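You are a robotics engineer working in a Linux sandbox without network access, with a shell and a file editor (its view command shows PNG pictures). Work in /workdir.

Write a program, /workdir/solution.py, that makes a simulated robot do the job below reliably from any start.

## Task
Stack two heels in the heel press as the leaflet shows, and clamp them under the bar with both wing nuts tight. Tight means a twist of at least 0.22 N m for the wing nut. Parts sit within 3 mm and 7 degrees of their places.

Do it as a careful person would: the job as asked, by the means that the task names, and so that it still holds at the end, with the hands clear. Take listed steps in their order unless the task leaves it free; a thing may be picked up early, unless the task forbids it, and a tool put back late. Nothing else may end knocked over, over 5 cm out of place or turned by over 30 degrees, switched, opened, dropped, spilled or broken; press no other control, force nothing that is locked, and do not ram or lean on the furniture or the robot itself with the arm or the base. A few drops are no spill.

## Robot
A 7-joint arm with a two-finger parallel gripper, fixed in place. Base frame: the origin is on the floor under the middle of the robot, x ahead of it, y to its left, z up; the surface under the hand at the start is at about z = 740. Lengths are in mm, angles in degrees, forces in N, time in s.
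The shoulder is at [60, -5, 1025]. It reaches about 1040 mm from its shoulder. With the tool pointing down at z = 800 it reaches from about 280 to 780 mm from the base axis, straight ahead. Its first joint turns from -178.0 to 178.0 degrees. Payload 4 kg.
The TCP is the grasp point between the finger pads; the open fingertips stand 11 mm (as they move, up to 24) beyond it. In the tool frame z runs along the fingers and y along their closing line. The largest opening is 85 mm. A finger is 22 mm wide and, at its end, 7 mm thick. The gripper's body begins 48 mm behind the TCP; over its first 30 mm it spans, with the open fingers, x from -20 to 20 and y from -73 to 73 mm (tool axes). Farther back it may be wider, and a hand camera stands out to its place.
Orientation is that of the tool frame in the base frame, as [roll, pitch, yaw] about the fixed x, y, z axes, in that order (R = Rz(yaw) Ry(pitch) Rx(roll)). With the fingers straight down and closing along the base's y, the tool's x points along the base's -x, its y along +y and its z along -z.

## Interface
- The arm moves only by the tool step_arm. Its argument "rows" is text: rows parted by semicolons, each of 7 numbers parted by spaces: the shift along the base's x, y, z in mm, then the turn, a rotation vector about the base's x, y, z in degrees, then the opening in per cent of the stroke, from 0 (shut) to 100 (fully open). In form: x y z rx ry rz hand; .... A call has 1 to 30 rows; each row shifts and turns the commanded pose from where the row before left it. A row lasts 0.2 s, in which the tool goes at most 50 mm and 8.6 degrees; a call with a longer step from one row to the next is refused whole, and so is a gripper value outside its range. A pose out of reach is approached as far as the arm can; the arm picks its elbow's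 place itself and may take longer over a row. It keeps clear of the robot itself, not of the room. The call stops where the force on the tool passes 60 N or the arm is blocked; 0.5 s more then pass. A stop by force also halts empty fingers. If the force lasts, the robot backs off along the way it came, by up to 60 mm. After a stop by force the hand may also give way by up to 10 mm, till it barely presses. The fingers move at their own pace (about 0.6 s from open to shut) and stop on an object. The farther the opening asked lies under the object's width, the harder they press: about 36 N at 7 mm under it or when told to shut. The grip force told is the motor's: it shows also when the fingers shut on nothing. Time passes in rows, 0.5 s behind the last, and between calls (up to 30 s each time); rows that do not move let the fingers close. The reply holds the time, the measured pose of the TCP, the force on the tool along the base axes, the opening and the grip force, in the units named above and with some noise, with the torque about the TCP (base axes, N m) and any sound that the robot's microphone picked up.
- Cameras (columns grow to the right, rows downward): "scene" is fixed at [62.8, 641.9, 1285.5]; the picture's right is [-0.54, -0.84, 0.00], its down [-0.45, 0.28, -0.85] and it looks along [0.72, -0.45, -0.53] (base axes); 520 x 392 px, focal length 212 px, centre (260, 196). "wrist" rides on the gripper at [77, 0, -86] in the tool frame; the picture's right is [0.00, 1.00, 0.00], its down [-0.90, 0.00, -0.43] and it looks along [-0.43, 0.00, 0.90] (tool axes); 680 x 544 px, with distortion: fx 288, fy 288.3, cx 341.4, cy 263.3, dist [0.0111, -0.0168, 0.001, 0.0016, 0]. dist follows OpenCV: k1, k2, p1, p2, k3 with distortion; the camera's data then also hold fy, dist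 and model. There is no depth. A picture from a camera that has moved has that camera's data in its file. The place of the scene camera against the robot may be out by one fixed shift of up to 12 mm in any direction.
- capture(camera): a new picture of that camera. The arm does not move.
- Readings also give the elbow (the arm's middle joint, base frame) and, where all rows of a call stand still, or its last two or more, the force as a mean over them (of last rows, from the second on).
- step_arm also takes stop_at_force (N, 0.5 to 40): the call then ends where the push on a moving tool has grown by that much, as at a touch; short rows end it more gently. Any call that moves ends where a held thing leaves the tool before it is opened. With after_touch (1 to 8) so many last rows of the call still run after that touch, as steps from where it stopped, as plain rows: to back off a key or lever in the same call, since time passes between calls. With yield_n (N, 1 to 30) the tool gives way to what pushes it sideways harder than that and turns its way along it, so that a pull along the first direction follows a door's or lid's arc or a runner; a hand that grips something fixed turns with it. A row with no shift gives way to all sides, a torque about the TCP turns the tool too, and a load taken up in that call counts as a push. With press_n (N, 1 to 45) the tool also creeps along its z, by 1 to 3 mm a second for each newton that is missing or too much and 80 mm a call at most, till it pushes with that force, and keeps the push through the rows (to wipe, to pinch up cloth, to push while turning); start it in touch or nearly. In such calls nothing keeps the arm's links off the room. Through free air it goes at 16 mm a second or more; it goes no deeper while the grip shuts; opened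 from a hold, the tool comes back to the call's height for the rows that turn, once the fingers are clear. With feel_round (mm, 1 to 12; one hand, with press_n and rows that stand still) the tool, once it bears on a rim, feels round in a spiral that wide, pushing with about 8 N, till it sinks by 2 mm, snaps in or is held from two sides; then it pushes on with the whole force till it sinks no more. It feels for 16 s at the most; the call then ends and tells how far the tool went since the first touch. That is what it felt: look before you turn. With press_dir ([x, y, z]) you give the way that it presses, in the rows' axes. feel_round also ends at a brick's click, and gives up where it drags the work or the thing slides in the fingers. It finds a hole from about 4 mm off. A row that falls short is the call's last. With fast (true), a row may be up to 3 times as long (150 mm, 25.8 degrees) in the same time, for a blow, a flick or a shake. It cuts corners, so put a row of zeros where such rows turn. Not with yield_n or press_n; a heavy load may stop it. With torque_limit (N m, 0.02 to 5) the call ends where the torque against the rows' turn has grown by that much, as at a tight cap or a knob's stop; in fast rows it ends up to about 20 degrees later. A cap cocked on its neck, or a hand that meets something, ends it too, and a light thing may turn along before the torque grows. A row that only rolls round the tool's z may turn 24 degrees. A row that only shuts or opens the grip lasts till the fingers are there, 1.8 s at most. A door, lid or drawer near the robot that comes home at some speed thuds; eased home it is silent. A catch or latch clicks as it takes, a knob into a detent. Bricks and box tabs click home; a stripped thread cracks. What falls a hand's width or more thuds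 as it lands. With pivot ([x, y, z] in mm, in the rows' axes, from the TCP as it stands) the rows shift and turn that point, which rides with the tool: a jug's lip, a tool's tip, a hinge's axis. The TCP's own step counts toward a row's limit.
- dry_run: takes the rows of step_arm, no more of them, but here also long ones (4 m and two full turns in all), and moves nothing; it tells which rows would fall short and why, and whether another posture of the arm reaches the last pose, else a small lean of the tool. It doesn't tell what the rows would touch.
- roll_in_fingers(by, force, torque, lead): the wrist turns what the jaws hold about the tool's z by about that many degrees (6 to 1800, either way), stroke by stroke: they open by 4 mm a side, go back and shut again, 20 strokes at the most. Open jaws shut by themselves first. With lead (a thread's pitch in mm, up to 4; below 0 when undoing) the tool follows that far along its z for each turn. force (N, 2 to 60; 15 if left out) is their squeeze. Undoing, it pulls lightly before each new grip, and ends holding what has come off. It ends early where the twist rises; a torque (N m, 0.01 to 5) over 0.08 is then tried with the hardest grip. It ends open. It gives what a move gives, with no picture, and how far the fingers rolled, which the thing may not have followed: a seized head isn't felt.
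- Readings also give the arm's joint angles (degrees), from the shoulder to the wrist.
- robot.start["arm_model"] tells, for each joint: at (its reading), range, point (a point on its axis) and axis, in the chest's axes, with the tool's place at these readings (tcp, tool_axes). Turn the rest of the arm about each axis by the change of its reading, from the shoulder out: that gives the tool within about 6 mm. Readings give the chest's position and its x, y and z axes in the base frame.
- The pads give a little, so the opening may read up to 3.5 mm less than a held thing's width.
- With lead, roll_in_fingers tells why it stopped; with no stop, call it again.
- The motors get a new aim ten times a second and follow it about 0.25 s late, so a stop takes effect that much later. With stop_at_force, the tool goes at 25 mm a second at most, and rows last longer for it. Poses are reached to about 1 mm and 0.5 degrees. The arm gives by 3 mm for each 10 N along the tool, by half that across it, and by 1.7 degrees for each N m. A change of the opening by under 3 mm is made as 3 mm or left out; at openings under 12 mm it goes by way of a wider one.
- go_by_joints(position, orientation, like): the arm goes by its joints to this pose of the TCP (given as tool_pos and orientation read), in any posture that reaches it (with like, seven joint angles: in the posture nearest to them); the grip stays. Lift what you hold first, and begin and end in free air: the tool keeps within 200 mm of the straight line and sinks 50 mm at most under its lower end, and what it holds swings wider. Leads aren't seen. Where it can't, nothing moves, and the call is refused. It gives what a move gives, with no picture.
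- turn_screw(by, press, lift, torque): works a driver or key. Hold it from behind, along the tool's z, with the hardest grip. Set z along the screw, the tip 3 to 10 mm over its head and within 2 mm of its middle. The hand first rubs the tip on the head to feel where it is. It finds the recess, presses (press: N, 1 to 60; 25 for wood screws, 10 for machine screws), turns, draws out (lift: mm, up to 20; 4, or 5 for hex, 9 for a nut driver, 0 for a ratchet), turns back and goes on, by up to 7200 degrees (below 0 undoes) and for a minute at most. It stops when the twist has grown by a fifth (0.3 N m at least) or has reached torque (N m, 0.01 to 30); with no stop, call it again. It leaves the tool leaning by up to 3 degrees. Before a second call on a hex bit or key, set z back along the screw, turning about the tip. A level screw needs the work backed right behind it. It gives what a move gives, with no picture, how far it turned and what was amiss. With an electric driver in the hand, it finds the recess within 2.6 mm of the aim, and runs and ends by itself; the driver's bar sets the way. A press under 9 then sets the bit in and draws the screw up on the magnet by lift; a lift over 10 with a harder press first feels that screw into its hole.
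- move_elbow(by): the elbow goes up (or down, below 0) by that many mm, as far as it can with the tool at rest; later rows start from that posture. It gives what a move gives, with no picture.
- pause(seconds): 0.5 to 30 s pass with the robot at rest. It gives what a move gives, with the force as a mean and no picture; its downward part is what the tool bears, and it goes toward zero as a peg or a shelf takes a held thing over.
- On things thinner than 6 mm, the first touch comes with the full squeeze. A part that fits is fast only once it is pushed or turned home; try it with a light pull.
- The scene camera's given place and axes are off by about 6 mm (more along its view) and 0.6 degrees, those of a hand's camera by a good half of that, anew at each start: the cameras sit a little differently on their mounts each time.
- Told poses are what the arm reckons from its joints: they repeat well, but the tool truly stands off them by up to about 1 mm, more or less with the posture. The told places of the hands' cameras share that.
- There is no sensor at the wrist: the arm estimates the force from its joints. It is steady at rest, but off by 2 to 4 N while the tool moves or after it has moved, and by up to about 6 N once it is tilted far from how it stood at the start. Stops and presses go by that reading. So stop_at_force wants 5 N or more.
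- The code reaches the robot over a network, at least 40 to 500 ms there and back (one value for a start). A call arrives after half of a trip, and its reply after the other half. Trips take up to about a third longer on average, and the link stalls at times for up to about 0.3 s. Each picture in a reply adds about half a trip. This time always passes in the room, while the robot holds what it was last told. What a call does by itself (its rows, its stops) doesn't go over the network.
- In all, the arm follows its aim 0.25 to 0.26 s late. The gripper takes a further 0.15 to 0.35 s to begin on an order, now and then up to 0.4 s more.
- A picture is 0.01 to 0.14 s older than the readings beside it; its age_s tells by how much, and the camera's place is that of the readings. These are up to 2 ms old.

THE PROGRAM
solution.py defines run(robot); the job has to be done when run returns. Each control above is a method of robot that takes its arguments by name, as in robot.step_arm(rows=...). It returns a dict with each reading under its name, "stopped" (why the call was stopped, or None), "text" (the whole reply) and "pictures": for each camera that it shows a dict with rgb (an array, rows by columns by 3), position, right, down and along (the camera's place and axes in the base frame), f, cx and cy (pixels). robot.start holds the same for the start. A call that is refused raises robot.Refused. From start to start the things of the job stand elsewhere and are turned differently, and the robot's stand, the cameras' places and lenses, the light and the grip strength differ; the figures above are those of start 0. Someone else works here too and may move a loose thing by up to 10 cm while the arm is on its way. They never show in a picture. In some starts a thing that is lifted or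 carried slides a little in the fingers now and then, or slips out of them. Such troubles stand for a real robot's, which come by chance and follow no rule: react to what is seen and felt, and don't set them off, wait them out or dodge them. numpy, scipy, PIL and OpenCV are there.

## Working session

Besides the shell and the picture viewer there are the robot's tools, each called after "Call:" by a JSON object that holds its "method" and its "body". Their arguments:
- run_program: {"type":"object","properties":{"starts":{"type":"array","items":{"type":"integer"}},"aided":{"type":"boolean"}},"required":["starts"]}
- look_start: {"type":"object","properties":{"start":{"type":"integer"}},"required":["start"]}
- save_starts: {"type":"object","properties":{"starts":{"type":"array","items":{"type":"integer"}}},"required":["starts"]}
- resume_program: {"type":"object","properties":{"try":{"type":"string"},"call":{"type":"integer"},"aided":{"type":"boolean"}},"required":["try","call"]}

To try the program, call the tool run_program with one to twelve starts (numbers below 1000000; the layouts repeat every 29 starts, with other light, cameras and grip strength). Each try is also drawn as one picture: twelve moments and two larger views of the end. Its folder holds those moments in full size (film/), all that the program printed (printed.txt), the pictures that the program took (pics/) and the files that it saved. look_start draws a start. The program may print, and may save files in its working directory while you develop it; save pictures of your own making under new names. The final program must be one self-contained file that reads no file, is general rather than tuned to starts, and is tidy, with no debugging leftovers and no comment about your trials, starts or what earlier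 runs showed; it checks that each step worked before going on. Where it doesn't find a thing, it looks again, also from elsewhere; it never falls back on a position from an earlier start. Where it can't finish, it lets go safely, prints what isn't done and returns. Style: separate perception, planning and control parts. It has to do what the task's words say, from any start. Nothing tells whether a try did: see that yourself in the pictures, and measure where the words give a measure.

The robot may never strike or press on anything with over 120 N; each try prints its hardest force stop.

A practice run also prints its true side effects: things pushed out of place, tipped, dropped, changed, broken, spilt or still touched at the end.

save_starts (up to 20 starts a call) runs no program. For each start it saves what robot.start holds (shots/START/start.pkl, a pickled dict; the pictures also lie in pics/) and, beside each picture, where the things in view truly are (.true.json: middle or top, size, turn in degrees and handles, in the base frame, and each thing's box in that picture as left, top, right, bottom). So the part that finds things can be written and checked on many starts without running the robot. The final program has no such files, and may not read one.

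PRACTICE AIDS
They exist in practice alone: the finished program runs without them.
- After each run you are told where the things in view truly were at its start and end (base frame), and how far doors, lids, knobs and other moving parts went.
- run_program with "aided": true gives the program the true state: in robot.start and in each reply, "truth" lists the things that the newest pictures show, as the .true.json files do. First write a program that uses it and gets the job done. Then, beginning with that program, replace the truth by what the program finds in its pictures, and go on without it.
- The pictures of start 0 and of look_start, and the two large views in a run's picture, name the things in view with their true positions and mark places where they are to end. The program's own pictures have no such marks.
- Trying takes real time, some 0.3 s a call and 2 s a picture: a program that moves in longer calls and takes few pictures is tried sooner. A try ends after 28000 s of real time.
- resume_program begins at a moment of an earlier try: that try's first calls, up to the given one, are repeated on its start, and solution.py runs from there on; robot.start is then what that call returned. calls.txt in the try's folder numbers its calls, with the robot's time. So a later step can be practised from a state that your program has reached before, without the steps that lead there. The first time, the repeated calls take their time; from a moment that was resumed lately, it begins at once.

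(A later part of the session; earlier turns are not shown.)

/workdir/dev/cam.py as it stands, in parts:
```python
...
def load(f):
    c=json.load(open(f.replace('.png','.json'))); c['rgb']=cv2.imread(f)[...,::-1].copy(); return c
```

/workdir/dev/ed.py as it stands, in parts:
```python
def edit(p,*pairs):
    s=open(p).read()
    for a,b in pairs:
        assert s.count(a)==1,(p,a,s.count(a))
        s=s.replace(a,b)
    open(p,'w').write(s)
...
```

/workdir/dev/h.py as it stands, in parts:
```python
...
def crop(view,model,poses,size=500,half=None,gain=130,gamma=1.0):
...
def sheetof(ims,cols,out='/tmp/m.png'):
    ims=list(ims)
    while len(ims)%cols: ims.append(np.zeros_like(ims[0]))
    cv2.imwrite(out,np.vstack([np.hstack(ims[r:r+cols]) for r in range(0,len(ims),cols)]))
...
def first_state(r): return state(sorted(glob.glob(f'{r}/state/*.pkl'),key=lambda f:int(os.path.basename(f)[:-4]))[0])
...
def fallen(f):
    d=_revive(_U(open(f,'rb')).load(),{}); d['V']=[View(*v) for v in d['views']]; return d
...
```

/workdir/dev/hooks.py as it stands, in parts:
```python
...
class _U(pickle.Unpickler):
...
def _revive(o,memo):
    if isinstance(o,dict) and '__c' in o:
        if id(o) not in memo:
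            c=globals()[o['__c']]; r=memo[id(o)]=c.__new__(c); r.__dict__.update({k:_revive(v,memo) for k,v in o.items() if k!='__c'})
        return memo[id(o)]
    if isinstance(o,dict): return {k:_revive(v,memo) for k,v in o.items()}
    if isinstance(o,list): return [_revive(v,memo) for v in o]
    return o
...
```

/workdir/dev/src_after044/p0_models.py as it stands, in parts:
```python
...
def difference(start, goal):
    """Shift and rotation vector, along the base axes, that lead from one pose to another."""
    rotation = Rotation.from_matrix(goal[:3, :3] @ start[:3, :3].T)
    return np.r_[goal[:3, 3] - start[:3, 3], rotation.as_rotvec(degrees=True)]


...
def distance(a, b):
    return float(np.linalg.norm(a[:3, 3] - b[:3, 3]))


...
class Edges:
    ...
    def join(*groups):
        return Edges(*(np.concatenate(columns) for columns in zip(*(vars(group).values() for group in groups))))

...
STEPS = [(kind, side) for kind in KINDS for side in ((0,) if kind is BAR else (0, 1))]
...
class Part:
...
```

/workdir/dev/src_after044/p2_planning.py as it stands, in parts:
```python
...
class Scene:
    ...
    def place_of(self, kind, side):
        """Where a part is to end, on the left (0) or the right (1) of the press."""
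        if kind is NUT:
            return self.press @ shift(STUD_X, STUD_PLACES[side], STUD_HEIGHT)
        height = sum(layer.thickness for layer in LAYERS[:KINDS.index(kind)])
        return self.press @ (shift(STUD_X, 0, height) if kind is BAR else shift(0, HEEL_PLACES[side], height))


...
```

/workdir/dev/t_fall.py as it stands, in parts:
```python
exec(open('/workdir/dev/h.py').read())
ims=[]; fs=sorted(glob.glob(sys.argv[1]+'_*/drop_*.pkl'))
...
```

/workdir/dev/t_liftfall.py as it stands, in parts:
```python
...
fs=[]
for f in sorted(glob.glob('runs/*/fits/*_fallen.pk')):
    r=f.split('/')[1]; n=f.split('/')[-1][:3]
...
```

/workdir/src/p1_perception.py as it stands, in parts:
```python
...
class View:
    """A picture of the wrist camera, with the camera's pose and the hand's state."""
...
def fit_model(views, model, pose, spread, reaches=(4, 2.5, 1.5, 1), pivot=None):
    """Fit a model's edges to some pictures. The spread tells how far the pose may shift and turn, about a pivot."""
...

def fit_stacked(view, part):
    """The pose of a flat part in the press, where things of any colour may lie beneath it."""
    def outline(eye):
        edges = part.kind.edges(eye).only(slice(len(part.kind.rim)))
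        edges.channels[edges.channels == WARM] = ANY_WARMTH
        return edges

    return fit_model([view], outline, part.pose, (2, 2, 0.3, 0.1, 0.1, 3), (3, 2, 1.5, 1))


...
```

Call:
{"method": "run_program", "body": {"starts": [164,174,175,178,181,183,186,188,190,192]}}

```text
start 164: the program ran to its end; ended at 1806 s after 709 calls; force stops 0; side effects: none; picture: runs/046_start164/film.png
truly, at the start (base frame, mm): largest heel lift middle [556.0, 500.0, 744.0], turned -13.0 degrees; large heel lift middle [469.0, -151.0, 744.0], turned -61.0 degrees; medium heel lift middle [657.0, 215.0, 744.0], turned -177.0 degrees; small heel lift middle [378.0, -198.0, 744.0], turned 17.0 degrees; rubber heel tip middle [416.0, 216.0, 744.0], turned -117.0 degrees; largest heel lift middle [642.0, -210.0, 744.0], turned -104.0 degrees; large heel lift middle [385.0, 304.0, 744.0], turned -167.0 degrees; medium heel lift middle [612.0, -112.0, 744.0], turned -80.0 degrees; small heel lift middle [503.0, 307.0, 744.0], turned 111.0 degrees; rubber heel tip middle [795.0, -167.0, 744.0], turned 96.0 degrees; press bar middle [459.0, 38.0, 746.0], turned -77.0 degrees; wing nut middle [489.0, 392.0, 748.0], turned 78.0 degrees; wing nut middle [582.0, -304.0, 748.0], turned -94.0 degrees
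truly, at the end (base frame, mm): largest heel lift middle [587.0, 53.0, 760.0], turned -90.0 degrees; large heel lift middle [584.0, 54.0, 769.0], turned -90.0 degrees; medium heel lift middle [583.0, 53.0, 778.0], turned -90.0 degrees; small heel lift middle [581.0, 54.0, 787.0], turned -90.0 degrees; rubber heel tip middle [579.0, 146.0, 795.0], turned -90.0 degrees; largest heel lift middle [586.0, 146.0, 760.0], turned -90.0 degrees; large heel lift middle [585.0, 146.0, 769.0], turned -89.0 degrees; medium heel lift middle [583.0, 146.0, 778.0], turned -90.0 degrees; small heel lift middle [581.0, 146.0, 787.0], turned -90.0 degrees; rubber heel tip middle [580.0, 53.0, 795.0], turned -90.0 degrees; press bar middle [580.0, 99.0, 805.0], turned 90.0 degrees; wing nut middle [580.0, -8.0, 822.0], turned 167.0 degrees; wing nut middle [580.0, 208.0, 822.0], turned -174.0 degrees; heel leaflet middle [805.0, 108.0, 873.0], turned -88.0 degrees
Trouble: dev drop.
Trouble: the small heel lift has slid in the fingers.
Trouble: dev drop.
Trouble: dev drop.
Trouble: the fingers did not shut on the rubber heel tip as they should.
Trouble: the fingers have no room at the rubber heel tip.
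Trouble: the fingers have no room at the rubber heel tip.
Trouble: dev drop.
Both heels are clamped, and both wing nuts are tight.

start 174: the program ran to its end; ended at 1099 s after 568 calls; force stops 0; side effects: none; picture: runs/046_start174/film.png
truly, at the start (base frame, mm): largest heel lift middle [755.0, 289.0, 744.0], turned -75.0 degrees; large heel lift middle [475.0, -363.0, 744.0], turned 86.0 degrees; medium heel lift middle [691.0, 430.0, 744.0], turned 84.0 degrees; small heel lift middle [613.0, -195.0, 744.0], turned 178.0 degrees; rubber heel tip middle [509.0, 300.0, 744.0], turned 147.0 degrees; largest heel lift middle [680.0, -324.0, 744.0], turned -94.0 degrees; large heel lift middle [729.0, 49.0, 744.0], turned -38.0 degrees; medium heel lift middle [429.0, 87.0, 744.0], turned 110.0 degrees; small heel lift middle [730.0, 194.0, 744.0], turned -107.0 degrees; rubber heel tip middle [438.0, -269.0, 744.0], turned -138.0 degrees; press bar middle [519.0, -21.0, 746.0], turned -91.0 degrees; wing nut middle [564.0, 197.0, 748.0], turned -27.0 degrees; wing nut middle [512.0, -236.0, 748.0], turned 14.0 degrees
truly, at the end (base frame, mm): largest heel lift middle [637.0, -46.0, 760.0], turned -90.0 degrees; large heel lift middle [635.0, -46.0, 769.0], turned -90.0 degrees; medium heel lift middle [633.0, -46.0, 778.0], turned -90.0 degrees; small heel lift middle [613.0, -195.0, 744.0], turned 178.0 degrees; rubber heel tip middle [509.0, 300.0, 744.0], turned 147.0 degrees; largest heel lift middle [637.0, 46.0, 760.0], turned -90.0 degrees; large heel lift middle [635.0, 47.0, 769.0], turned -89.0 degrees; medium heel lift middle [632.0, 46.0, 778.0], turned -90.0 degrees; small heel lift middle [730.0, 194.0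, 744.0], turned -107.0 degrees; rubber heel tip middle [438.0, -269.0, 744.0], turned -138.0 degrees; press bar middle [519.0, -21.0, 746.0], turned -91.0 degrees; wing nut middle [564.0, 197.0, 748.0], turned -27.0 degrees; wing nut middle [512.0, -236.0, 748.0], turned 14.0 degrees; heel leaflet middle [917.0, -10.0, 873.0], turned -90.0 degrees
Trouble: dev drop.
Trouble: no medium heel lift was found.
Trouble: no medium heel lift was found.
Trouble: no medium heel lift was found.
Trouble: no medium heel lift was found.
Not done: fit the medium heel lift on the right; fit the small heel lift on the left; fit the small heel lift on the right; fit the rubber heel tip on the left; fit the rubber heel tip on the right; fit the press bar; fit the wing nut on the left; fit the wing nut on the right; tighten the wing nuts.

start 175: the program ran to its end; ended at 1754 s after 687 calls; force stops 0; side effects: none; picture: runs/046_start175/film.png
truly, at the start (base frame, mm): largest heel lift middle [394.0, 771.0, 744.0], turned -16.0 degrees; large heel lift middle [649.0, 20.0, 744.0], turned 80.0 degrees; medium heel lift middle [449.0, 674.0, 744.0], turned -27.0 degrees; small heel lift middle [733.0, 55.0, 744.0], turned -38.0 degrees; rubber heel tip middle [191.0, 548.0, 744.0], turned 26.0 degrees; largest heel lift middle [730.0, 205.0, 744.0], turned -42.0 degrees; large heel lift middle [348.0, 271.0, 744.0], turned 171.0 degrees; medium heel lift middle [495.0, 123.0, 744.0], turned 55.0 degrees; small heel lift middle [304.0, 509.0, 744.0], turned 94.0 degrees; rubber heel tip middle [668.0, 152.0, 744.0], turned 58.0 degrees; press bar middle [459.0, 268.0, 746.0], turned 134.0 degrees; wing nut middle [475.0, 553.0, 748.0], turned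 -52.0 degrees; wing nut middle [364.0, 410.0, 748.0], turned 164.0 degrees; marking pen middle [-34.0, 688.0, 821.0], turned 135.0 degrees
truly, at the end (base frame, mm): largest heel lift middle [488.0, 413.0, 760.0], turned -45.0 degrees; large heel lift middle [487.0, 411.0, 769.0], turned -45.0 degrees; medium heel lift middle [551.0, 344.0, 778.0], turned -45.0 degrees; small heel lift middle [549.0, 342.0, 787.0], turned -45.0 degrees; rubber heel tip middle [484.0, 407.0, 795.0], turned -45.0 degrees; largest heel lift middle [554.0, 348.0, 760.0], turned -45.0 degrees; large heel lift middle [552.0, 346.0, 769.0], turned -45.0 degrees; medium heel lift middle [486.0, 410.0, 778.0], turned -45.0 degrees; small heel lift middle [484.0, 408.0, 787.0], turned -45.0 degrees; rubber heel tip middle [548.0, 342.0, 795.0], turned -45.0 degrees; press bar middle [515.0, 375.0, 805.0], turned 135.0 degrees; wing nut middle [440.0, 451.0, 822.0], turned -131.0 degrees; wing nut middle [592.0, 299.0, 822.0], turned -165.0 degrees; heel leaflet middle [732.0, 550.0, 873.0], turned -54.0 degrees
Trouble: the fingers did not shut on the largest heel lift as they should.
Trouble: dev drop.
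Trouble: the rubber heel tip has slid in the fingers.
Trouble: dev drop.
Trouble: dev drop.
Trouble: dev drop.
Both heels are clamped, and both wing nuts are tight.

start 178: the program ran to its end; ended at 2123 s after 807 calls; force stops 0; side effects: none; picture: runs/046_start178/film.png
truly, at the start (base frame, mm): largest heel lift middle [719.0, 361.0, 744.0], turned 20.0 degrees; large heel lift middle [362.0, -269.0, 744.0], turned -6.0 degrees; medium heel lift middle [622.0, 511.0, 744.0], turned -144.0 degrees; small heel lift middle [513.0, -85.0, 744.0], turned 111.0 degrees; rubber heel tip middle [408.0, 364.0, 744.0], turned -2.0 degrees; largest heel lift middle [481.0, -187.0, 744.0], turned -54.0 degrees; large heel lift middle [452.0, 525.0, 744.0], turned -73.0 degrees; medium heel lift middle [402.0, -71.0, 744.0], turned 180.0 degrees; small heel lift middle [511.0, 348.0, 744.0], turned 115.0 degrees; rubber heel tip middle [604.0, -196.0, 744.0], turned 112.0 degrees; press bar middle [382.0, 160.0, 746.0], turned -87.0 degrees; wing nut middle [640.0, 288.0, 748.0], turned -5.0 degrees; wing nut middle [603.0, 155.0, 748.0], turned 144.0 degrees; heel leaflet middle [796.0, -8.0, 873.0], turned -77.0 degrees
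truly, at the end (base frame, mm): largest heel lift middle [537.0, 146.0, 760.0], turned -90.0 degrees; large heel lift middle [535.0, 53.0, 769.0], turned -90.0 degrees; medium heel lift middle [533.0, 146.0, 778.0], turned -90.0 degrees; small heel lift middle [530.0, 54.0, 787.0], turned -90.0 degrees; rubber heel tip middle [529.0, 146.0, 795.0], turned -89.0 degrees; largest heel lift middle [537.0, 54.0, 760.0], turned -90.0 degrees; large heel lift middle [535.0, 146.0, 769.0], turned -90.0 degrees; medium heel lift middle [533.0, 54.0, 778.0], turned -90.0 degrees; small heel lift middle [530.0, 146.0, 787.0], turned -90.0 degrees; rubber heel tip middle [529.0, 54.0, 795.0], turned -90.0 degrees; press bar middle [529.0, 100.0, 805.0], turned 90.0 degrees; wing nut middle [530.0, 208.0, 822.0], turned 158.0 degrees; wing nut middle [530.0, -8.0, 822.0], turned 159.0 degrees; heel leaflet middle [796.0, -8.0, 873.0], turned -77.0 degrees
Trouble: dev drop.
Trouble: the arm did not get through (stopped in row 7: the held thing left the tool; the commanded pose is now the measured one).
Trouble: the arm did not get through (stopped in row 9: the held thing left the tool; the commanded pose is now the measured one).
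Trouble: the arm did not get through (stopped in row 4: the held thing left the tool; the commanded pose is now the measured one).
Trouble: dev drop.
Trouble: dev drop.
Trouble: dev drop.
Trouble: the arm did not get through (stopped in row 7: the held thing left the tool; the commanded pose is now the measured one).
Trouble: the press bar has slid in the fingers.
Trouble: the arm did not get through (stopped in row 8: the held thing left the tool; the commanded pose is now the measured one).
Both heels are clamped, and both wing nuts are tight.

start 181: the program ran to its end; ended at 1641 s after 738 calls; force stops 0; side effects: none; picture: runs/046_start181/film.png
truly, at the start (base frame, mm): largest heel lift middle [634.0, 141.0, 744.0], turned 19.0 degrees; large heel lift middle [478.0, -154.0, 744.0], turned 158.0 degrees; medium heel lift middle [760.0, 197.0, 744.0], turned 175.0 degrees; small heel lift middle [672.0, -265.0, 744.0], turned 64.0 degrees; rubber heel tip middle [475.0, -2.0, 744.0], turned 62.0 degrees; largest heel lift middle [599.0, -350.0, 744.0], turned -89.0 degrees; large heel lift middle [659.0, 316.0, 744.0], turned 47.0 degrees; medium heel lift middle [488.0, -244.0, 744.0], turned -83.0 degrees; small heel lift middle [542.0, 176.0, 744.0], turned -106.0 degrees; rubber heel tip middle [755.0, -137.0, 744.0], turned 179.0 degrees; press bar middle [458.0, 218.0, 746.0], turned -101.0 degrees; wing nut middle [742.0, -70.0, 748.0], turned -60.0 degrees; wing nut middle [503.0, -410.0, 748.0], turned 48.0 degrees
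truly, at the end (base frame, mm): largest heel lift middle [637.0, -97.0, 760.0], turned -90.0 degrees; large heel lift middle [635.0, -97.0, 769.0], turned -90.0 degrees; medium heel lift middle [632.0, -97.0, 778.0], turned -90.0 degrees; small heel lift middle [630.0, -96.0, 787.0], turned -90.0 degrees; rubber heel tip middle [629.0, -96.0, 795.0], turned -89.0 degrees; largest heel lift middle [637.0, -5.0, 760.0], turned -90.0 degrees; large heel lift middle [635.0, -4.0, 769.0], turned -90.0 degrees; medium heel lift middle [633.0, -4.0, 778.0], turned -90.0 degrees; small heel lift middle [630.0, -4.0, 787.0], turned -90.0 degrees; rubber heel tip middle [629.0, -5.0, 795.0], turned -90.0 degrees; press bar middle [629.0, -50.0, 805.0], turned 90.0 degrees; wing nut middle [630.0, 58.0, 822.0], turned 101.0 degrees; wing nut middle [630.0, -158.0, 822.0], turned 156.0 degrees; heel leaflet middle [913.0, -103.0, 873.0], turned -87.0 degrees
Trouble: the fingers met something beside the medium heel lift.
Trouble: dev drop.
Trouble: dev drop.
Trouble: dev drop.
Trouble: dev drop.
Both heels are clamped, and both wing nuts are tight.

start 183: the program ran to its end; ended at 1196 s after 517 calls; force stops 0; side effects: none; picture: runs/046_start183/film.png
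truly, at the start (base frame, mm): largest heel lift middle [793.0, 431.0, 744.0], turned -39.0 degrees; large heel lift middle [645.0, -182.0, 744.0], turned 138.0 degrees; medium heel lift middle [707.0, 229.0, 744.0], turned -168.0 degrees; small heel lift middle [512.0, -165.0, 744.0], turned -74.0 degrees; rubber heel tip middle [579.0, 287.0, 744.0], turned 37.0 degrees; largest heel lift middle [788.0, -238.0, 744.0], turned -100.0 degrees; large heel lift middle [587.0, 374.0, 744.0], turned 49.0 degrees; medium heel lift middle [431.0, 94.0, 744.0], turned 15.0 degrees; small heel lift middle [485.0, 235.0, 744.0], turned 97.0 degrees; rubber heel tip middle [477.0, -244.0, 744.0], turned -44.0 degrees; press bar middle [533.0, 67.0, 746.0], turned 91.0 degrees; wing nut middle [451.0, 432.0, 748.0], turned -72.0 degrees; wing nut middle [620.0, -325.0, 748.0], turned -23.0 degrees
truly, at the end (base frame, mm): largest heel lift middle [637.0, 4.0, 760.0], turned -90.0 degrees; large heel lift middle [634.0, 3.0, 769.0], turned -90.0 degrees; medium heel lift middle [633.0, 96.0, 778.0], turned -90.0 degrees; small heel lift middle [630.0, 3.0, 787.0], turned -90.0 degrees; rubber heel tip middle [630.0, 95.0, 795.0], turned -90.0 degrees; largest heel lift middle [637.0, 95.0, 760.0], turned -90.0 degrees; large heel lift middle [635.0, 95.0, 769.0], turned -90.0 degrees; medium heel lift middle [633.0, 3.0, 778.0], turned -90.0 degrees; small heel lift middle [631.0, 95.0, 787.0], turned -90.0 degrees; rubber heel tip middle [630.0, 3.0, 795.0], turned -90.0 degrees; press bar middle [630.0, 49.0, 805.0], turned 90.0 degrees; wing nut middle [630.0, 158.0, 822.0], turned -153.0 degrees; wing nut middle [630.0, -58.0, 822.0], turned -46.0 degrees; heel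 leaflet middle [911.0, 78.0, 873.0], turned -80.0 degrees
Trouble: dev drop.
Both heels are clamped, and both wing nuts are tight.

start 186: the program ran to its end; ended at 1290 s after 519 calls; force stops 0; side effects: none; picture: runs/046_start186/film.png
truly, at the start (base frame, mm): largest heel lift middle [309.0, 613.0, 744.0], turned -71.0 degrees; large heel lift middle [663.0, -91.0, 744.0], turned 114.0 degrees; medium heel lift middle [327.0, 495.0, 744.0], turned 48.0 degrees; small heel lift middle [825.0, -14.0, 744.0], turned -140.0 degrees; rubber heel tip middle [421.0, 418.0, 744.0], turned -175.0 degrees; largest heel lift middle [816.0, 116.0, 744.0], turned -71.0 degrees; large heel lift middle [329.0, 315.0, 744.0], turned 151.0 degrees; medium heel lift middle [755.0, 48.0, 744.0], turned -145.0 degrees; small heel lift middle [257.0, 436.0, 744.0], turned -89.0 degrees; rubber heel tip middle [660.0, 74.0, 744.0], turned 68.0 degrees; press bar middle [422.0, 122.0, 746.0], turned 134.0 degrees; wing nut middle [161.0, 397.0, 748.0], turned 77.0 degrees; wing nut middle [465.0, 177.0, 748.0], turned -66.0 degrees
truly, at the end (base frame, mm): largest heel lift middle [489.0, 271.0, 760.0], turned -45.0 degrees; large heel lift middle [488.0, 269.0, 769.0], turned -45.0 degrees; medium heel lift middle [551.0, 202.0, 778.0], turned -45.0 degrees; small heel lift middle [549.0, 201.0, 787.0], turned -45.0 degrees; rubber heel tip middle [483.0, 265.0, 795.0], turned -45.0 degrees; largest heel lift middle [554.0, 205.0, 760.0], turned -45.0 degrees; large heel lift middle [552.0, 204.0, 769.0], turned -45.0 degrees; medium heel lift middle [485.0, 268.0, 778.0], turned -45.0 degrees; small heel lift middle [484.0, 266.0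, 787.0], turned -45.0 degrees; rubber heel tip middle [548.0, 200.0, 796.0], turned -45.0 degrees; press bar middle [515.0, 233.0, 805.0], turned 135.0 degrees; wing nut middle [440.0, 310.0, 822.0], turned -139.0 degrees; wing nut middle [592.0, 157.0, 822.0], turned 102.0 degrees; heel leaflet middle [717.0, 427.0, 873.0], turned -32.0 degrees
Trouble: dev drop.
Both heels are clamped, and both wing nuts are tight.

start 188: the program ran to its end; ended at 1414 s after 610 calls; force stops 0; side effects: none; picture: runs/046_start188/film.png
truly, at the start (base frame, mm): largest heel lift middle [700.0, 269.0, 744.0], turned 121.0 degrees; large heel lift middle [512.0, -393.0, 744.0], turned 9.0 degrees; medium heel lift middle [669.0, 93.0, 744.0], turned 126.0 degrees; small heel lift middle [680.0, -127.0, 744.0], turned -114.0 degrees; rubber heel tip middle [417.0, 265.0, 744.0], turned 98.0 degrees; largest heel lift middle [535.0, -286.0, 744.0], turned -106.0 degrees; large heel lift middle [590.0, 257.0, 744.0], turned -86.0 degrees; medium heel lift middle [402.0, -291.0, 744.0], turned -7.0 degrees; small heel lift middle [425.0, 374.0, 744.0], turned 64.0 degrees; rubber heel tip middle [631.0, -228.0, 744.0], turned -125.0 degrees; press bar middle [463.0, 87.0, 746.0], turned -93.0 degrees; wing nut middle [453.0, -81.0, 748.0], turned -101.0 degrees; wing nut middle [683.0, -32.0, 748.0], turned -119.0 degrees; marking pen middle [413.0, 610.0, 821.0], turned 90.0 degrees
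truly, at the end (base frame, mm): largest heel lift middle [586.0, 46.0, 760.0], turned -90.0 degrees; large heel lift middle [584.0, 46.0, 769.0], turned -90.0 degrees; medium heel lift middle [582.0, -46.0, 778.0], turned -90.0 degrees; small heel lift middle [580.0, 46.0, 787.0], turned -90.0 degrees; rubber heel tip middle [579.0, -46.0, 795.0], turned -90.0 degrees; largest heel lift middle [586.0, -47.0, 760.0], turned -90.0 degrees; large heel lift middle [585.0, -46.0, 769.0], turned -90.0 degrees; medium heel lift middle [582.0, 46.0, 778.0], turned -90.0 degrees; small heel lift middle [580.0, -46.0, 787.0], turned -90.0 degrees; rubber heel tip middle [579.0, 46.0, 795.0], turned -90.0 degrees; press bar middle [579.0, 0.0, 805.0], turned -90.0 degrees; wing nut middle [580.0, 108.0, 822.0], turned 119.0 degrees; wing nut middle [580.0, -108.0, 822.0], turned -179.0 degrees; heel leaflet middle [849.0, -70.0, 873.0], turned -83.0 degrees
Trouble: the fingers did not shut on the large heel lift as they should.
Trouble: dev drop.
Trouble: dev drop.
Trouble: dev drop.
Trouble: the wing nut has slid in the fingers.
Both heels are clamped, and both wing nuts are tight.

start 190: the program ran to its end; ended at 1725 s after 712 calls; force stops 0; side effects: none; picture: runs/046_start190/film.png
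truly, at the start (base frame, mm): largest heel lift middle [578.0, 223.0, 744.0], turned -143.0 degrees; large heel lift middle [397.0, -222.0, 744.0], turned -141.0 degrees; medium heel lift middle [673.0, 224.0, 744.0], turned 103.0 degrees; small heel lift middle [762.0, -355.0, 744.0], turned 125.0 degrees; rubber heel tip middle [547.0, 305.0, 744.0], turned 95.0 degrees; largest heel lift middle [634.0, -276.0, 744.0], turned -58.0 degrees; large heel lift middle [434.0, 189.0, 744.0], turned -1.0 degrees; medium heel lift middle [420.0, -343.0, 744.0], turned -167.0 degrees; small heel lift middle [755.0, 317.0, 744.0], turned -118.0 degrees; rubber heel tip middle [556.0, -395.0, 744.0], turned 41.0 degrees; press bar middle [415.0, -30.0, 746.0], turned -89.0 degrees; wing nut middle [688.0, 71.0, 748.0], turned -65.0 degrees; wing nut middle [499.0, 107.0, 748.0], turned 36.0 degrees
truly, at the end (base frame, mm): largest heel lift middle [587.0, 46.0, 760.0], turned -90.0 degrees; large heel lift middle [585.0, 45.0, 769.0], turned -90.0 degrees; medium heel lift middle [583.0, 46.0, 778.0], turned -90.0 degrees; small heel lift middle [580.0, -46.0, 787.0], turned -90.0 degrees; rubber heel tip middle [579.0, -46.0, 795.0], turned -90.0 degrees; largest heel lift middle [587.0, -46.0, 760.0], turned -90.0 degrees; large heel lift middle [585.0, -46.0, 769.0], turned -90.0 degrees; medium heel lift middle [583.0, -46.0, 778.0], turned -90.0 degrees; small heel lift middle [580.0, 46.0, 787.0], turned -90.0 degrees; rubber heel tip middle [579.0, 46.0, 795.0], turned -90.0 degrees; press bar middle [580.0, 0.0, 805.0], turned -90.0 degrees; wing nut middle [580.0, 108.0, 822.0], turned 141.0 degrees; wing nut middle [580.0, -108.0, 822.0], turned -169.0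 degrees; heel leaflet middle [840.0, -16.0, 873.0], turned -87.0 degrees
Trouble: dev drop.
Trouble: dev drop.
Trouble: dev drop.
Trouble: the arm did not get through (stopped in row 11: the held thing left the tool; the commanded pose is now the measured one).
Trouble: the arm did not get through (stopped in row 11: the held thing left the tool; the commanded pose is now the measured one).
Trouble: dev drop.
Both heels are clamped, and both wing nuts are tight.

start 192: the program ran to its end; ended at 1529 s after 661 calls; force stops 0; side effects: none; picture: runs/046_start192/film.png
truly, at the start (base frame, mm): largest heel lift middle [360.0, 418.0, 744.0], turned -78.0 degrees; large heel lift middle [597.0, 52.0, 744.0], turned 33.0 degrees; medium heel lift middle [122.0, 360.0, 744.0], turned -138.0 degrees; small heel lift middle [475.0, 102.0, 744.0], turned -120.0 degrees; rubber heel tip middle [199.0, 287.0, 744.0], turned -38.0 degrees; largest heel lift middle [738.0, 87.0, 744.0], turned -45.0 degrees; large heel lift middle [315.0, 594.0, 744.0], turned -105.0 degrees; medium heel lift middle [701.0, -18.0, 744.0], turned 141.0 degrees; small heel lift middle [234.0, 432.0, 744.0], turned -150.0 degrees; rubber heel tip middle [817.0, 22.0, 744.0], turned -38.0 degrees; press bar middle [343.0, 265.0, 746.0], turned -56.0 degrees; wing nut middle [502.0, 361.0, 748.0], turned 9.0 degrees; wing nut middle [509.0, 20.0, 748.0], turned -102.0 degrees
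truly, at the end (base frame, mm): largest heel lift middle [488.0, 271.0, 760.0], turned -45.0 degrees; large heel lift middle [487.0, 269.0, 769.0], turned -45.0 degrees; medium heel lift middle [550.0, 203.0, 778.0], turned -45.0 degrees; small heel lift middle [549.0, 202.0, 787.0], turned -45.0 degrees; rubber heel tip middle [484.0, 265.0, 795.0], turned -45.0 degrees; largest heel lift middle [554.0, 206.0, 760.0], turned -45.0 degrees; large heel lift middle [552.0, 205.0, 769.0], turned -45.0 degrees; medium heel lift middle [486.0, 268.0, 778.0], turned -45.0 degrees; small heel lift middle [484.0, 267.0, 787.0], turned -45.0 degrees; rubber heel tip middle [548.0, 201.0, 795.0], turned -45.0 degrees; press bar middle [516.0, 234.0, 805.0], turned 135.0 degrees; wing nut middle [440.0, 310.0, 822.0], turned -121.0 degrees; wing nut middle [593.0, 157.0, 822.0], turned -29.0 degrees; heel leaflet middle [748.0, 367.0, 873.0], turned -41.0 degrees
Trouble: dev drop.
Trouble: dev drop.
Trouble: dev drop.
Trouble: dev drop.
Both heels are clamped, and both wing nuts are tight.
```

```bash
cd /workdir; grep -n "DEV" runs/046_start174/log.txt; grep -A22 "DEV DROP" runs/046_start174/log.txt | cut -c1-200; grep -c inspect runs/046_start174/log.txt; grep SOUND runs/046_start174/log.txt; ls runs/046_start174/film
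```

```text
60:[136] DEV DROP medium heel lift [  6. -46. 108.]
[136] DEV DROP medium heel lift [  6. -46. 108.]
[139] TROUBLE in advance dev drop
[139] RECOVER 41.9 42 True
[141] search [[633. -47. 864.]
 [625. 279. 744.]] missing ['medium heel lift']
[151] inspect medium heel lift [634. -46. 760.] 4 None
[159] inspect medium heel lift [ 386. -378.  760.] 4 None
[173] inspect medium heel lift [ 389. -101.  760.] 4 None
[183] inspect medium heel lift [391.  84. 760.] 4 None
[195] inspect medium heel lift [ 673. -458.  760.] 3 None
[207] inspect medium heel lift [ 618. -463.  760.] 3 None
[215] inspect medium heel lift [ 370. -440.  760.] 4 None
[225] inspect medium heel lift [389. 560. 760.] 4 None
[233] inspect medium heel lift [627.  46. 774.] 4 None
[241] inspect medium heel lift [627. -46. 774.] 4 None
[241] parts small[615, -196] small[729, 194] rubber[507, 298] rubber[440, -271] press[520, -23] wing[563, 196] wing[513, -238]
[241] === advance medium heel lift 1 clock 483.2 real 550 joints [-33.  17. -51. 122.  36.  34. -47.]
[241] TROUBLE in advance no medium heel lift was found
[241] RECOVER 49.9 49.9 False
[243] search [[454.  38. 924.]] missing ['medium heel lift']
[253] inspect medium heel lift [640. -49. 760.] 4 None
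[263] inspect medium heel lift [388.  90. 760.] 4 None
[275] inspect medium heel lift [268.  25. 760.] 4 None
43
00_0s.png
01_56s.png
02_90s.png
03_117s.png
04_173s.png
05_259s.png
06_361s.png
07_507s.png
08_697s.png
09_816s.png
10_958s.png
11_1099s.png
```

View /workdir/runs/046_start174/film.png

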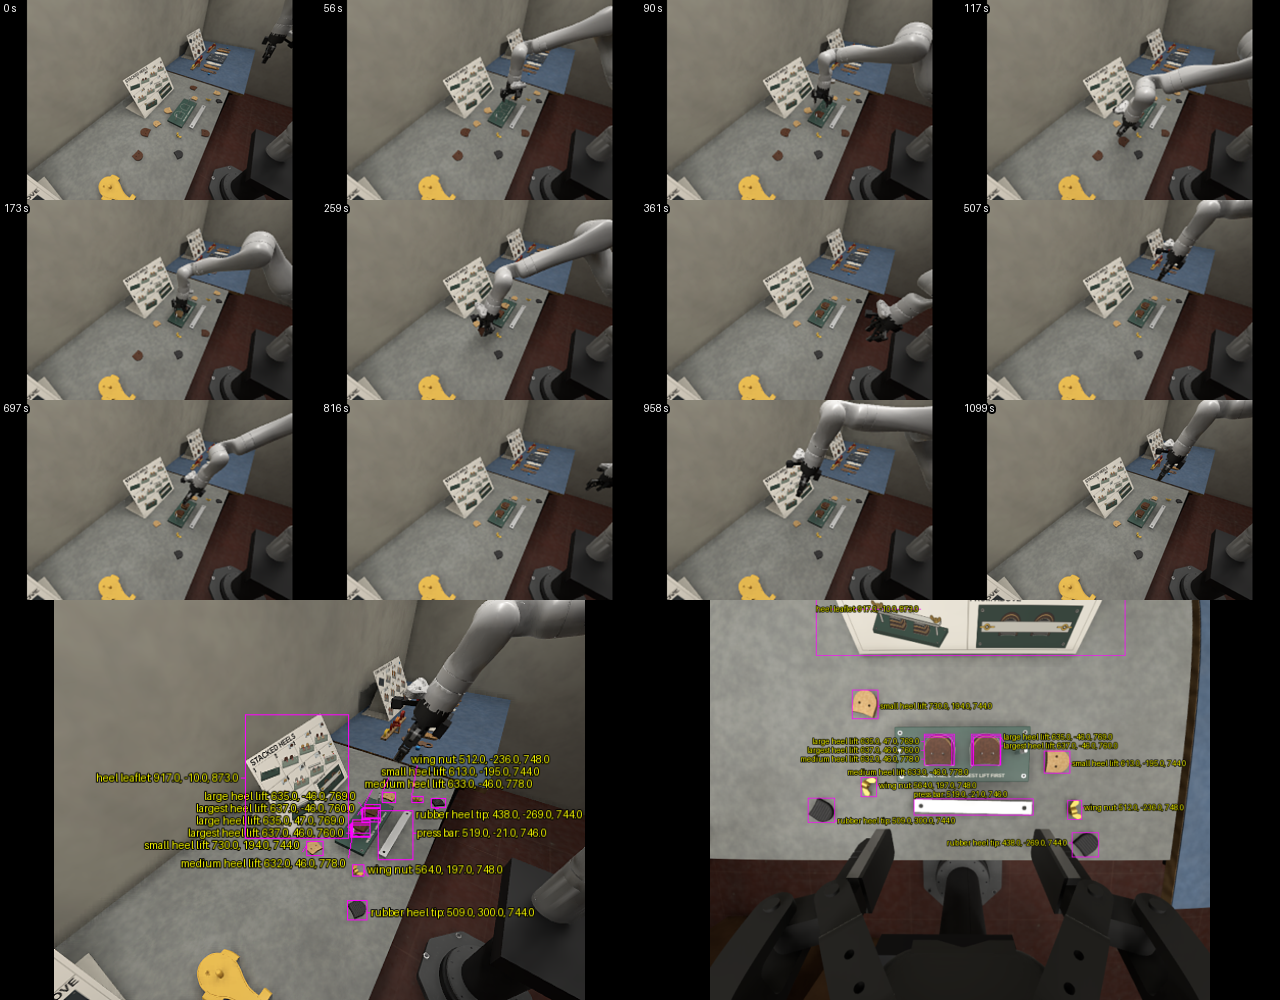

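```bash
cd /workdir; cat > /tmp/e.py <<'E'
exec(open('/workdir/dev/ed.py').read())
edit('/workdir/src/p1_perception.py',
("def fit_stacked(view, part):","def fit_stacked(views, part):"),
("    return fit_model([view], outline, part.pose,","    return fit_model(views, outline, part.pose,"))
E
python3 /tmp/e.py; cat > dev/t_inplace.py <<'E'
exec(open('/workdir/dev/h.py').read())
# multi-view looks near the press: fit of the top placed part (true) and of the next one up (false)
for r in sorted(sum((glob.glob(p) for p in sys.argv[1:]),[])):
    try: sc=first_state(r)[0]['scene']
    except Exception: continue
    for f in sorted(glob.glob(r+'/fits/*_fallen.pk')):
        d=_revive(_U(open(f,'rb')).load(),{})
        if np.linalg.norm(d['near'][:2]-sc.press[:2,3])>110 or len(d['views'])<2: continue
        V=[View(*v) for v in d['views']]; out=[]
        n=sum(any(p.kind is k and distance(p.pose,sc.place_of(k,s))<.5 for p in d['known']) for k,s in STEPS[:11])
        for i in (n-1,n):
            if 0<=i<11:
                k,s=STEPS[i]; P=sc.place_of(k,s); t=fit_stacked(V,Part(k,P)); out.append('%s %-7s %.2f %.2f %.1f'%('T' if i<n else 'next',k.name.split()[0],t.support,t.seen,distance(t.pose,P)))
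        print(f[5:-10].replace('_start','/').replace('/fits',''),len(V),' | '.join(out),flush=True)
E
timeout 550 python3 dev/t_inplace.py 'runs/04[2-6]_*' > /tmp/o.txt; wc -l /tmp/o.txt; python3 - <<'E'
import re,collections
D=collections.defaultdict(list)
for l in open('/tmp/o.txt'):
    for t,k,s,v,d in re.findall(r'(T|next) (\w+) +([\d.]+) ([\d.]+) ([\d.]+)',l): D[t,k].append((s,l.split()[0]))
for k in sorted(D): print(k,' '.join(s[1:]+('@'+w if k[0]=='next' and float(s)>.5 else '') for s,w in sorted(D[k])))
E
```

```text
89 /tmp/o.txt
('T', 'large') .71 .80 .87 .92
('T', 'largest') .91 .93 .99
('T', 'medium') .46 .48 .49 .49 .49 .53 .53 .54 .56 .58 .59 .62 .68 .68 .78 .79 .82 .83 .86
('T', 'press') .39 .68 .68 .69 .89 .90 .92 .93 .93 .94 .94 .95 .95 .95 .95 .95 .96 .96 .97
('T', 'rubber') .42 .54 .61 .73 .73 .74 .77 .78 .78 .79 .79 .80 .80 .80 .82 .82 .85 .88 .88 .89 .89
('T', 'small') .87 .88 .89 .91 .92 .92 .94 .94 .95 .96 .96 .98 .98 .98 .98 .98 .99 .99
('next', 'large') .25 .30 .32 .78@045/164/148
('next', 'largest') .16 .22 .23 .26 .26 .32
('next', 'medium') .23 .25 .29 .38 .50 .50 .51@046/174/253 .51@046/174/477 .54@046/174/457 .54@046/174/465 .56@046/174/151 .57@046/174/233 .57@046/174/241 .57@046/174/357 .58@046/174/369 .61@046/174/557 .85@045/153/276 .89@045/153/313
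('next', 'press') .24 .25 .25 .28 .93@045/150/300
('next', 'rubber') .03 .04 .05 .05 .06 .08 .08 .11 .11 .12 .13 .13 .13 .14 .16 .17 .22 .23 .78@046/181/393 .90@046/181/272 .92@046/181/401
('next', 'small') .20 .21 .23 .23 .25 .26 .27 .28 .34 .34 .35 .36 .36 .39 .94@042/94/238 .96@042/128/232
```

```bash
cd /workdir; cat > /tmp/a.py <<'E'
exec(open('/workdir/dev/h.py').read())
ims=[]
for r,n in (('045_start164',148),('045_start153',276),('045_start150',300),('046_start181',272),('046_start181',393),('042_start94',238),('042_start128',232),('046_start174',151)):
    sc=first_state('runs/'+r)[0]['scene']; d=fallen(f'runs/{r}/fits/{n:03d}_fallen.pk')
    m=sum(any(p.kind is k and distance(p.pose,sc.place_of(k,s))<.5 for p in d['known']) for k,s in STEPS[:11]); k,s=STEPS[m]; P=sc.place_of(k,s)
    t=fit_stacked(d['V'],Part(k,P)); p=d['part']
    print(r,n,m,k.name,s,[x.name for x in d['kinds']],'%.2f'%t.support,difference(P,t.pose),p and (difference(P,p.pose),p.askew))
    for v in d['V'][:2]: ims.append(crop(v,k.edges,[t.pose],300))
sheetof(ims,4)
E
python3 /tmp/a.py
```

```text
045_start164 148 3 large heel lift 1 ['large heel lift'] 0.78 [-0.59 -0.06  0.02 -0.05  0.02 -1.7 ] (array([-0.5 , -0.04,  0.26, -0.9 ,  0.84, -1.47]), True)
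045_start153 276 5 medium heel lift 1 ['medium heel lift'] 0.85 [-0.71 -1.08 -0.45 -0.02 -0.02  1.11] (array([-0.7 , -1.1 , -0.64,  0.24, -0.62,  1.1 ]), True)
045_start150 300 10 press bar 0 ['press bar'] 0.93 [ 0.15 -0.1  -1.16  0.18  0.01 -0.27] (array([ -0.12,  -0.1 ,  -0.98,   2.65,  -0.27, 179.75]), True)
046_start181 272 9 rubber heel tip 1 ['rubber heel tip'] 0.90 [-0.03 -0.21 -0.8   0.01  0.11 -0.66] None
046_start181 393 9 rubber heel tip 1 ['rubber heel tip'] 0.78 [-0.03 -0.29 -0.48  0.11  0.05 -0.75] None
042_start94 238 7 small heel lift 1 ['small heel lift'] 0.94 [ 0.4   0.53 -0.31 -0.01 -0.01 -0.25] (array([ 0.25,  0.57, -0.07, -0.47,  0.35, -0.23]), True)
042_start128 232 7 small heel lift 1 ['small heel lift'] 0.96 [-0.31  0.45 -0.32 -0.01  0.    0.14] (array([-0.33,  0.5 , -0.21, -0.66,  0.28,  0.14]), True)
046_start174 151 5 medium heel lift 1 ['medium heel lift'] 0.56 [-0.18  0.48 -0.51  0.   -0.01 -2.02] None
```

View /tmp/m.png

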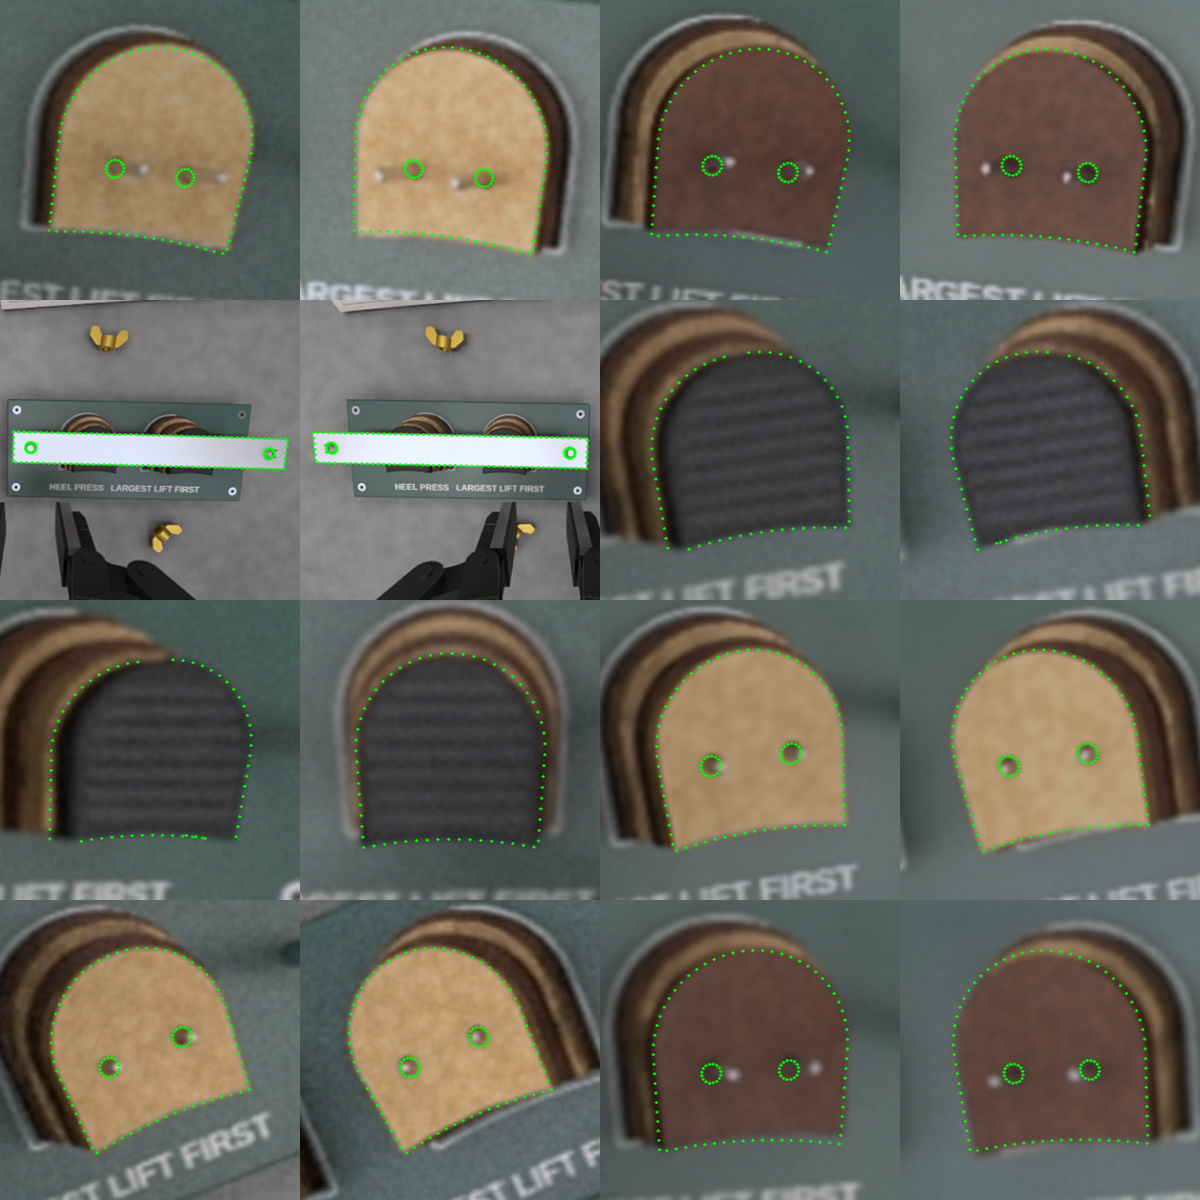

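```bash
cd /workdir; cat > /tmp/e.py <<'E'
exec(open('/workdir/dev/ed.py').read())
edit('/workdir/src/p1_perception.py',
('''    """The pose of a flat part in the press, where things of any colour may lie beneath it."""
''','''    """The pose of a flat part in the press, where things of any colour may lie beneath it.

    It takes several views to tell its height.
    """
'''),
('''    return fit_model(views, outline, part.pose, (2, 2, 0.3, 0.1, 0.1, 3), (3, 2, 1.5, 1))
''','''    spread = (2, 2, 3, 1, 1, 3) if len(views) > 1 else (2, 2, 0.3, 0.1, 0.1, 3)
    return fit_model(views, outline, part.pose, spread, (3, 2, 1.5, 1))
'''))
E
python3 /tmp/e.py; sed -i 's/for i in (n-1,n):/for i,dz in ((n-1,0),(n-1,-4.5),(n,0)):/; s/P=sc.place_of(k,s); t=/P=raised(sc.place_of(k,s),dz); t=/; s/(.T. if i<n else .next.,/("low" if dz else "T" if i<n else "next",/; s/distance(t.pose,P)))$/distance(t.pose,P)))/' dev/t_inplace.py; tail -6 dev/t_inplace.py; timeout 550 python3 dev/t_inplace.py 'runs/04[2-6]_*' > /tmp/o.txt; python3 - <<'E'
import re,collections
D=collections.defaultdict(list)
for l in open('/tmp/o.txt'):
    for t,k,s,v,d in re.findall(r'(T|next|low) (\w+) +([\d.]+) ([\d.]+) ([\d.]+)',l): D[t,k].append((s,d))
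for k in sorted(D): print(k,' '.join(s[1:]+'/'+d for s,d in sorted(D[k]) if k[0]=='T' and (float(s)<.7 or float(d)>1.4) or k[0]=='next' and float(s)>.33 or k[0]=='low' and float(d)<4))
E
cat runs/04[2-6]_*/log.txt | grep "stacked" | awk '{for(i=1;i<=NF;i++) if($i=="sup") print $(i+1),$3}' | sort | head -8 | tr '\n' ';'
```

```text
        V=[View(*v) for v in d['views']]; out=[]
        n=sum(any(p.kind is k and distance(p.pose,sc.place_of(k,s))<.5 for p in d['known']) for k,s in STEPS[:11])
        for i,dz in ((n-1,0),(n-1,-4.5),(n,0)):
            if 0<=i<11:
                k,s=STEPS[i]; P=raised(sc.place_of(k,s),dz); t=fit_stacked(V,Part(k,P)); out.append('%s %-7s %.2f %.2f %.1f'%("low" if dz else "T" if i<n else "next",k.name.split()[0],t.support,t.seen,distance(t.pose,P)))
        print(f[5:-10].replace('_start','/').replace('/fits',''),len(V),' | '.join(out),flush=True)
('T', 'large') .67/1.7
('T', 'largest') 
('T', 'medium') .51/2.4 .54/2.8 .55/1.0 .55/1.0 .55/1.1 .55/2.4 .57/4.0 .58/1.3 .60/4.5 .60/4.5 .61/4.3 .62/3.8 .71/2.2 .75/2.7
('T', 'press') .56/1.7 .69/1.0 .69/1.4 .72/2.6 .88/1.7 .89/2.1 .95/1.5 .95/1.5 .95/1.6 .96/1.6
('T', 'rubber') .44/0.8 .58/1.2 .64/1.0
('T', 'small') .88/2.3
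('low', 'large') .86/3.9
('low', 'largest') .91/3.8 .99/3.8
('low', 'medium') .45/3.8 .47/3.1 .51/3.3 .51/3.4 .53/3.3 .55/3.5 .60/3.2 .62/3.4 .71/3.3 .83/3.9
('low', 'press') .69/3.7 .69/3.9 .72/2.6 .88/3.6 .89/3.7 .90/3.9 .94/3.6 .94/3.9 .94/3.9 .95/3.3 .95/3.6 .95/3.6 .95/3.6 .95/3.7 .96/3.4 .96/3.7 .96/3.9 .98/3.9
('low', 'rubber') .60/3.6 .63/3.8 .86/3.9 .92/3.9
('low', 'small') .60/3.1
('next', 'large') .52/5.5 .54/6.3 .77/0.6
('next', 'largest') .42/4.3
('next', 'medium') .37/4.1 .37/4.2 .50/1.1 .50/1.3 .50/12.9 .51/0.7 .51/1.3 .52/0.9 .53/3.8 .55/1.3 .57/0.8 .57/1.0 .57/1.3 .58/1.0 .58/1.1 .59/1.1 .84/1.4 .90/1.7
('next', 'press') .93/1.2
('next', 'rubber') .85/0.2 .95/0.6 .96/0.6
('next', 'small') .40/5.3 .41/5.2 .42/5.0 .42/5.2 .42/8.8 .45/5.2 .45/6.4 .46/5.2 .46/5.2 .46/5.2 .47/4.6 .47/5.8 .52/4.4 .94/0.8 .96/0.6
0.87 medium;0.87 medium;0.89 medium;0.89 medium;0.89 medium;0.89 medium;0.89 rubber;0.89 rubber;
```

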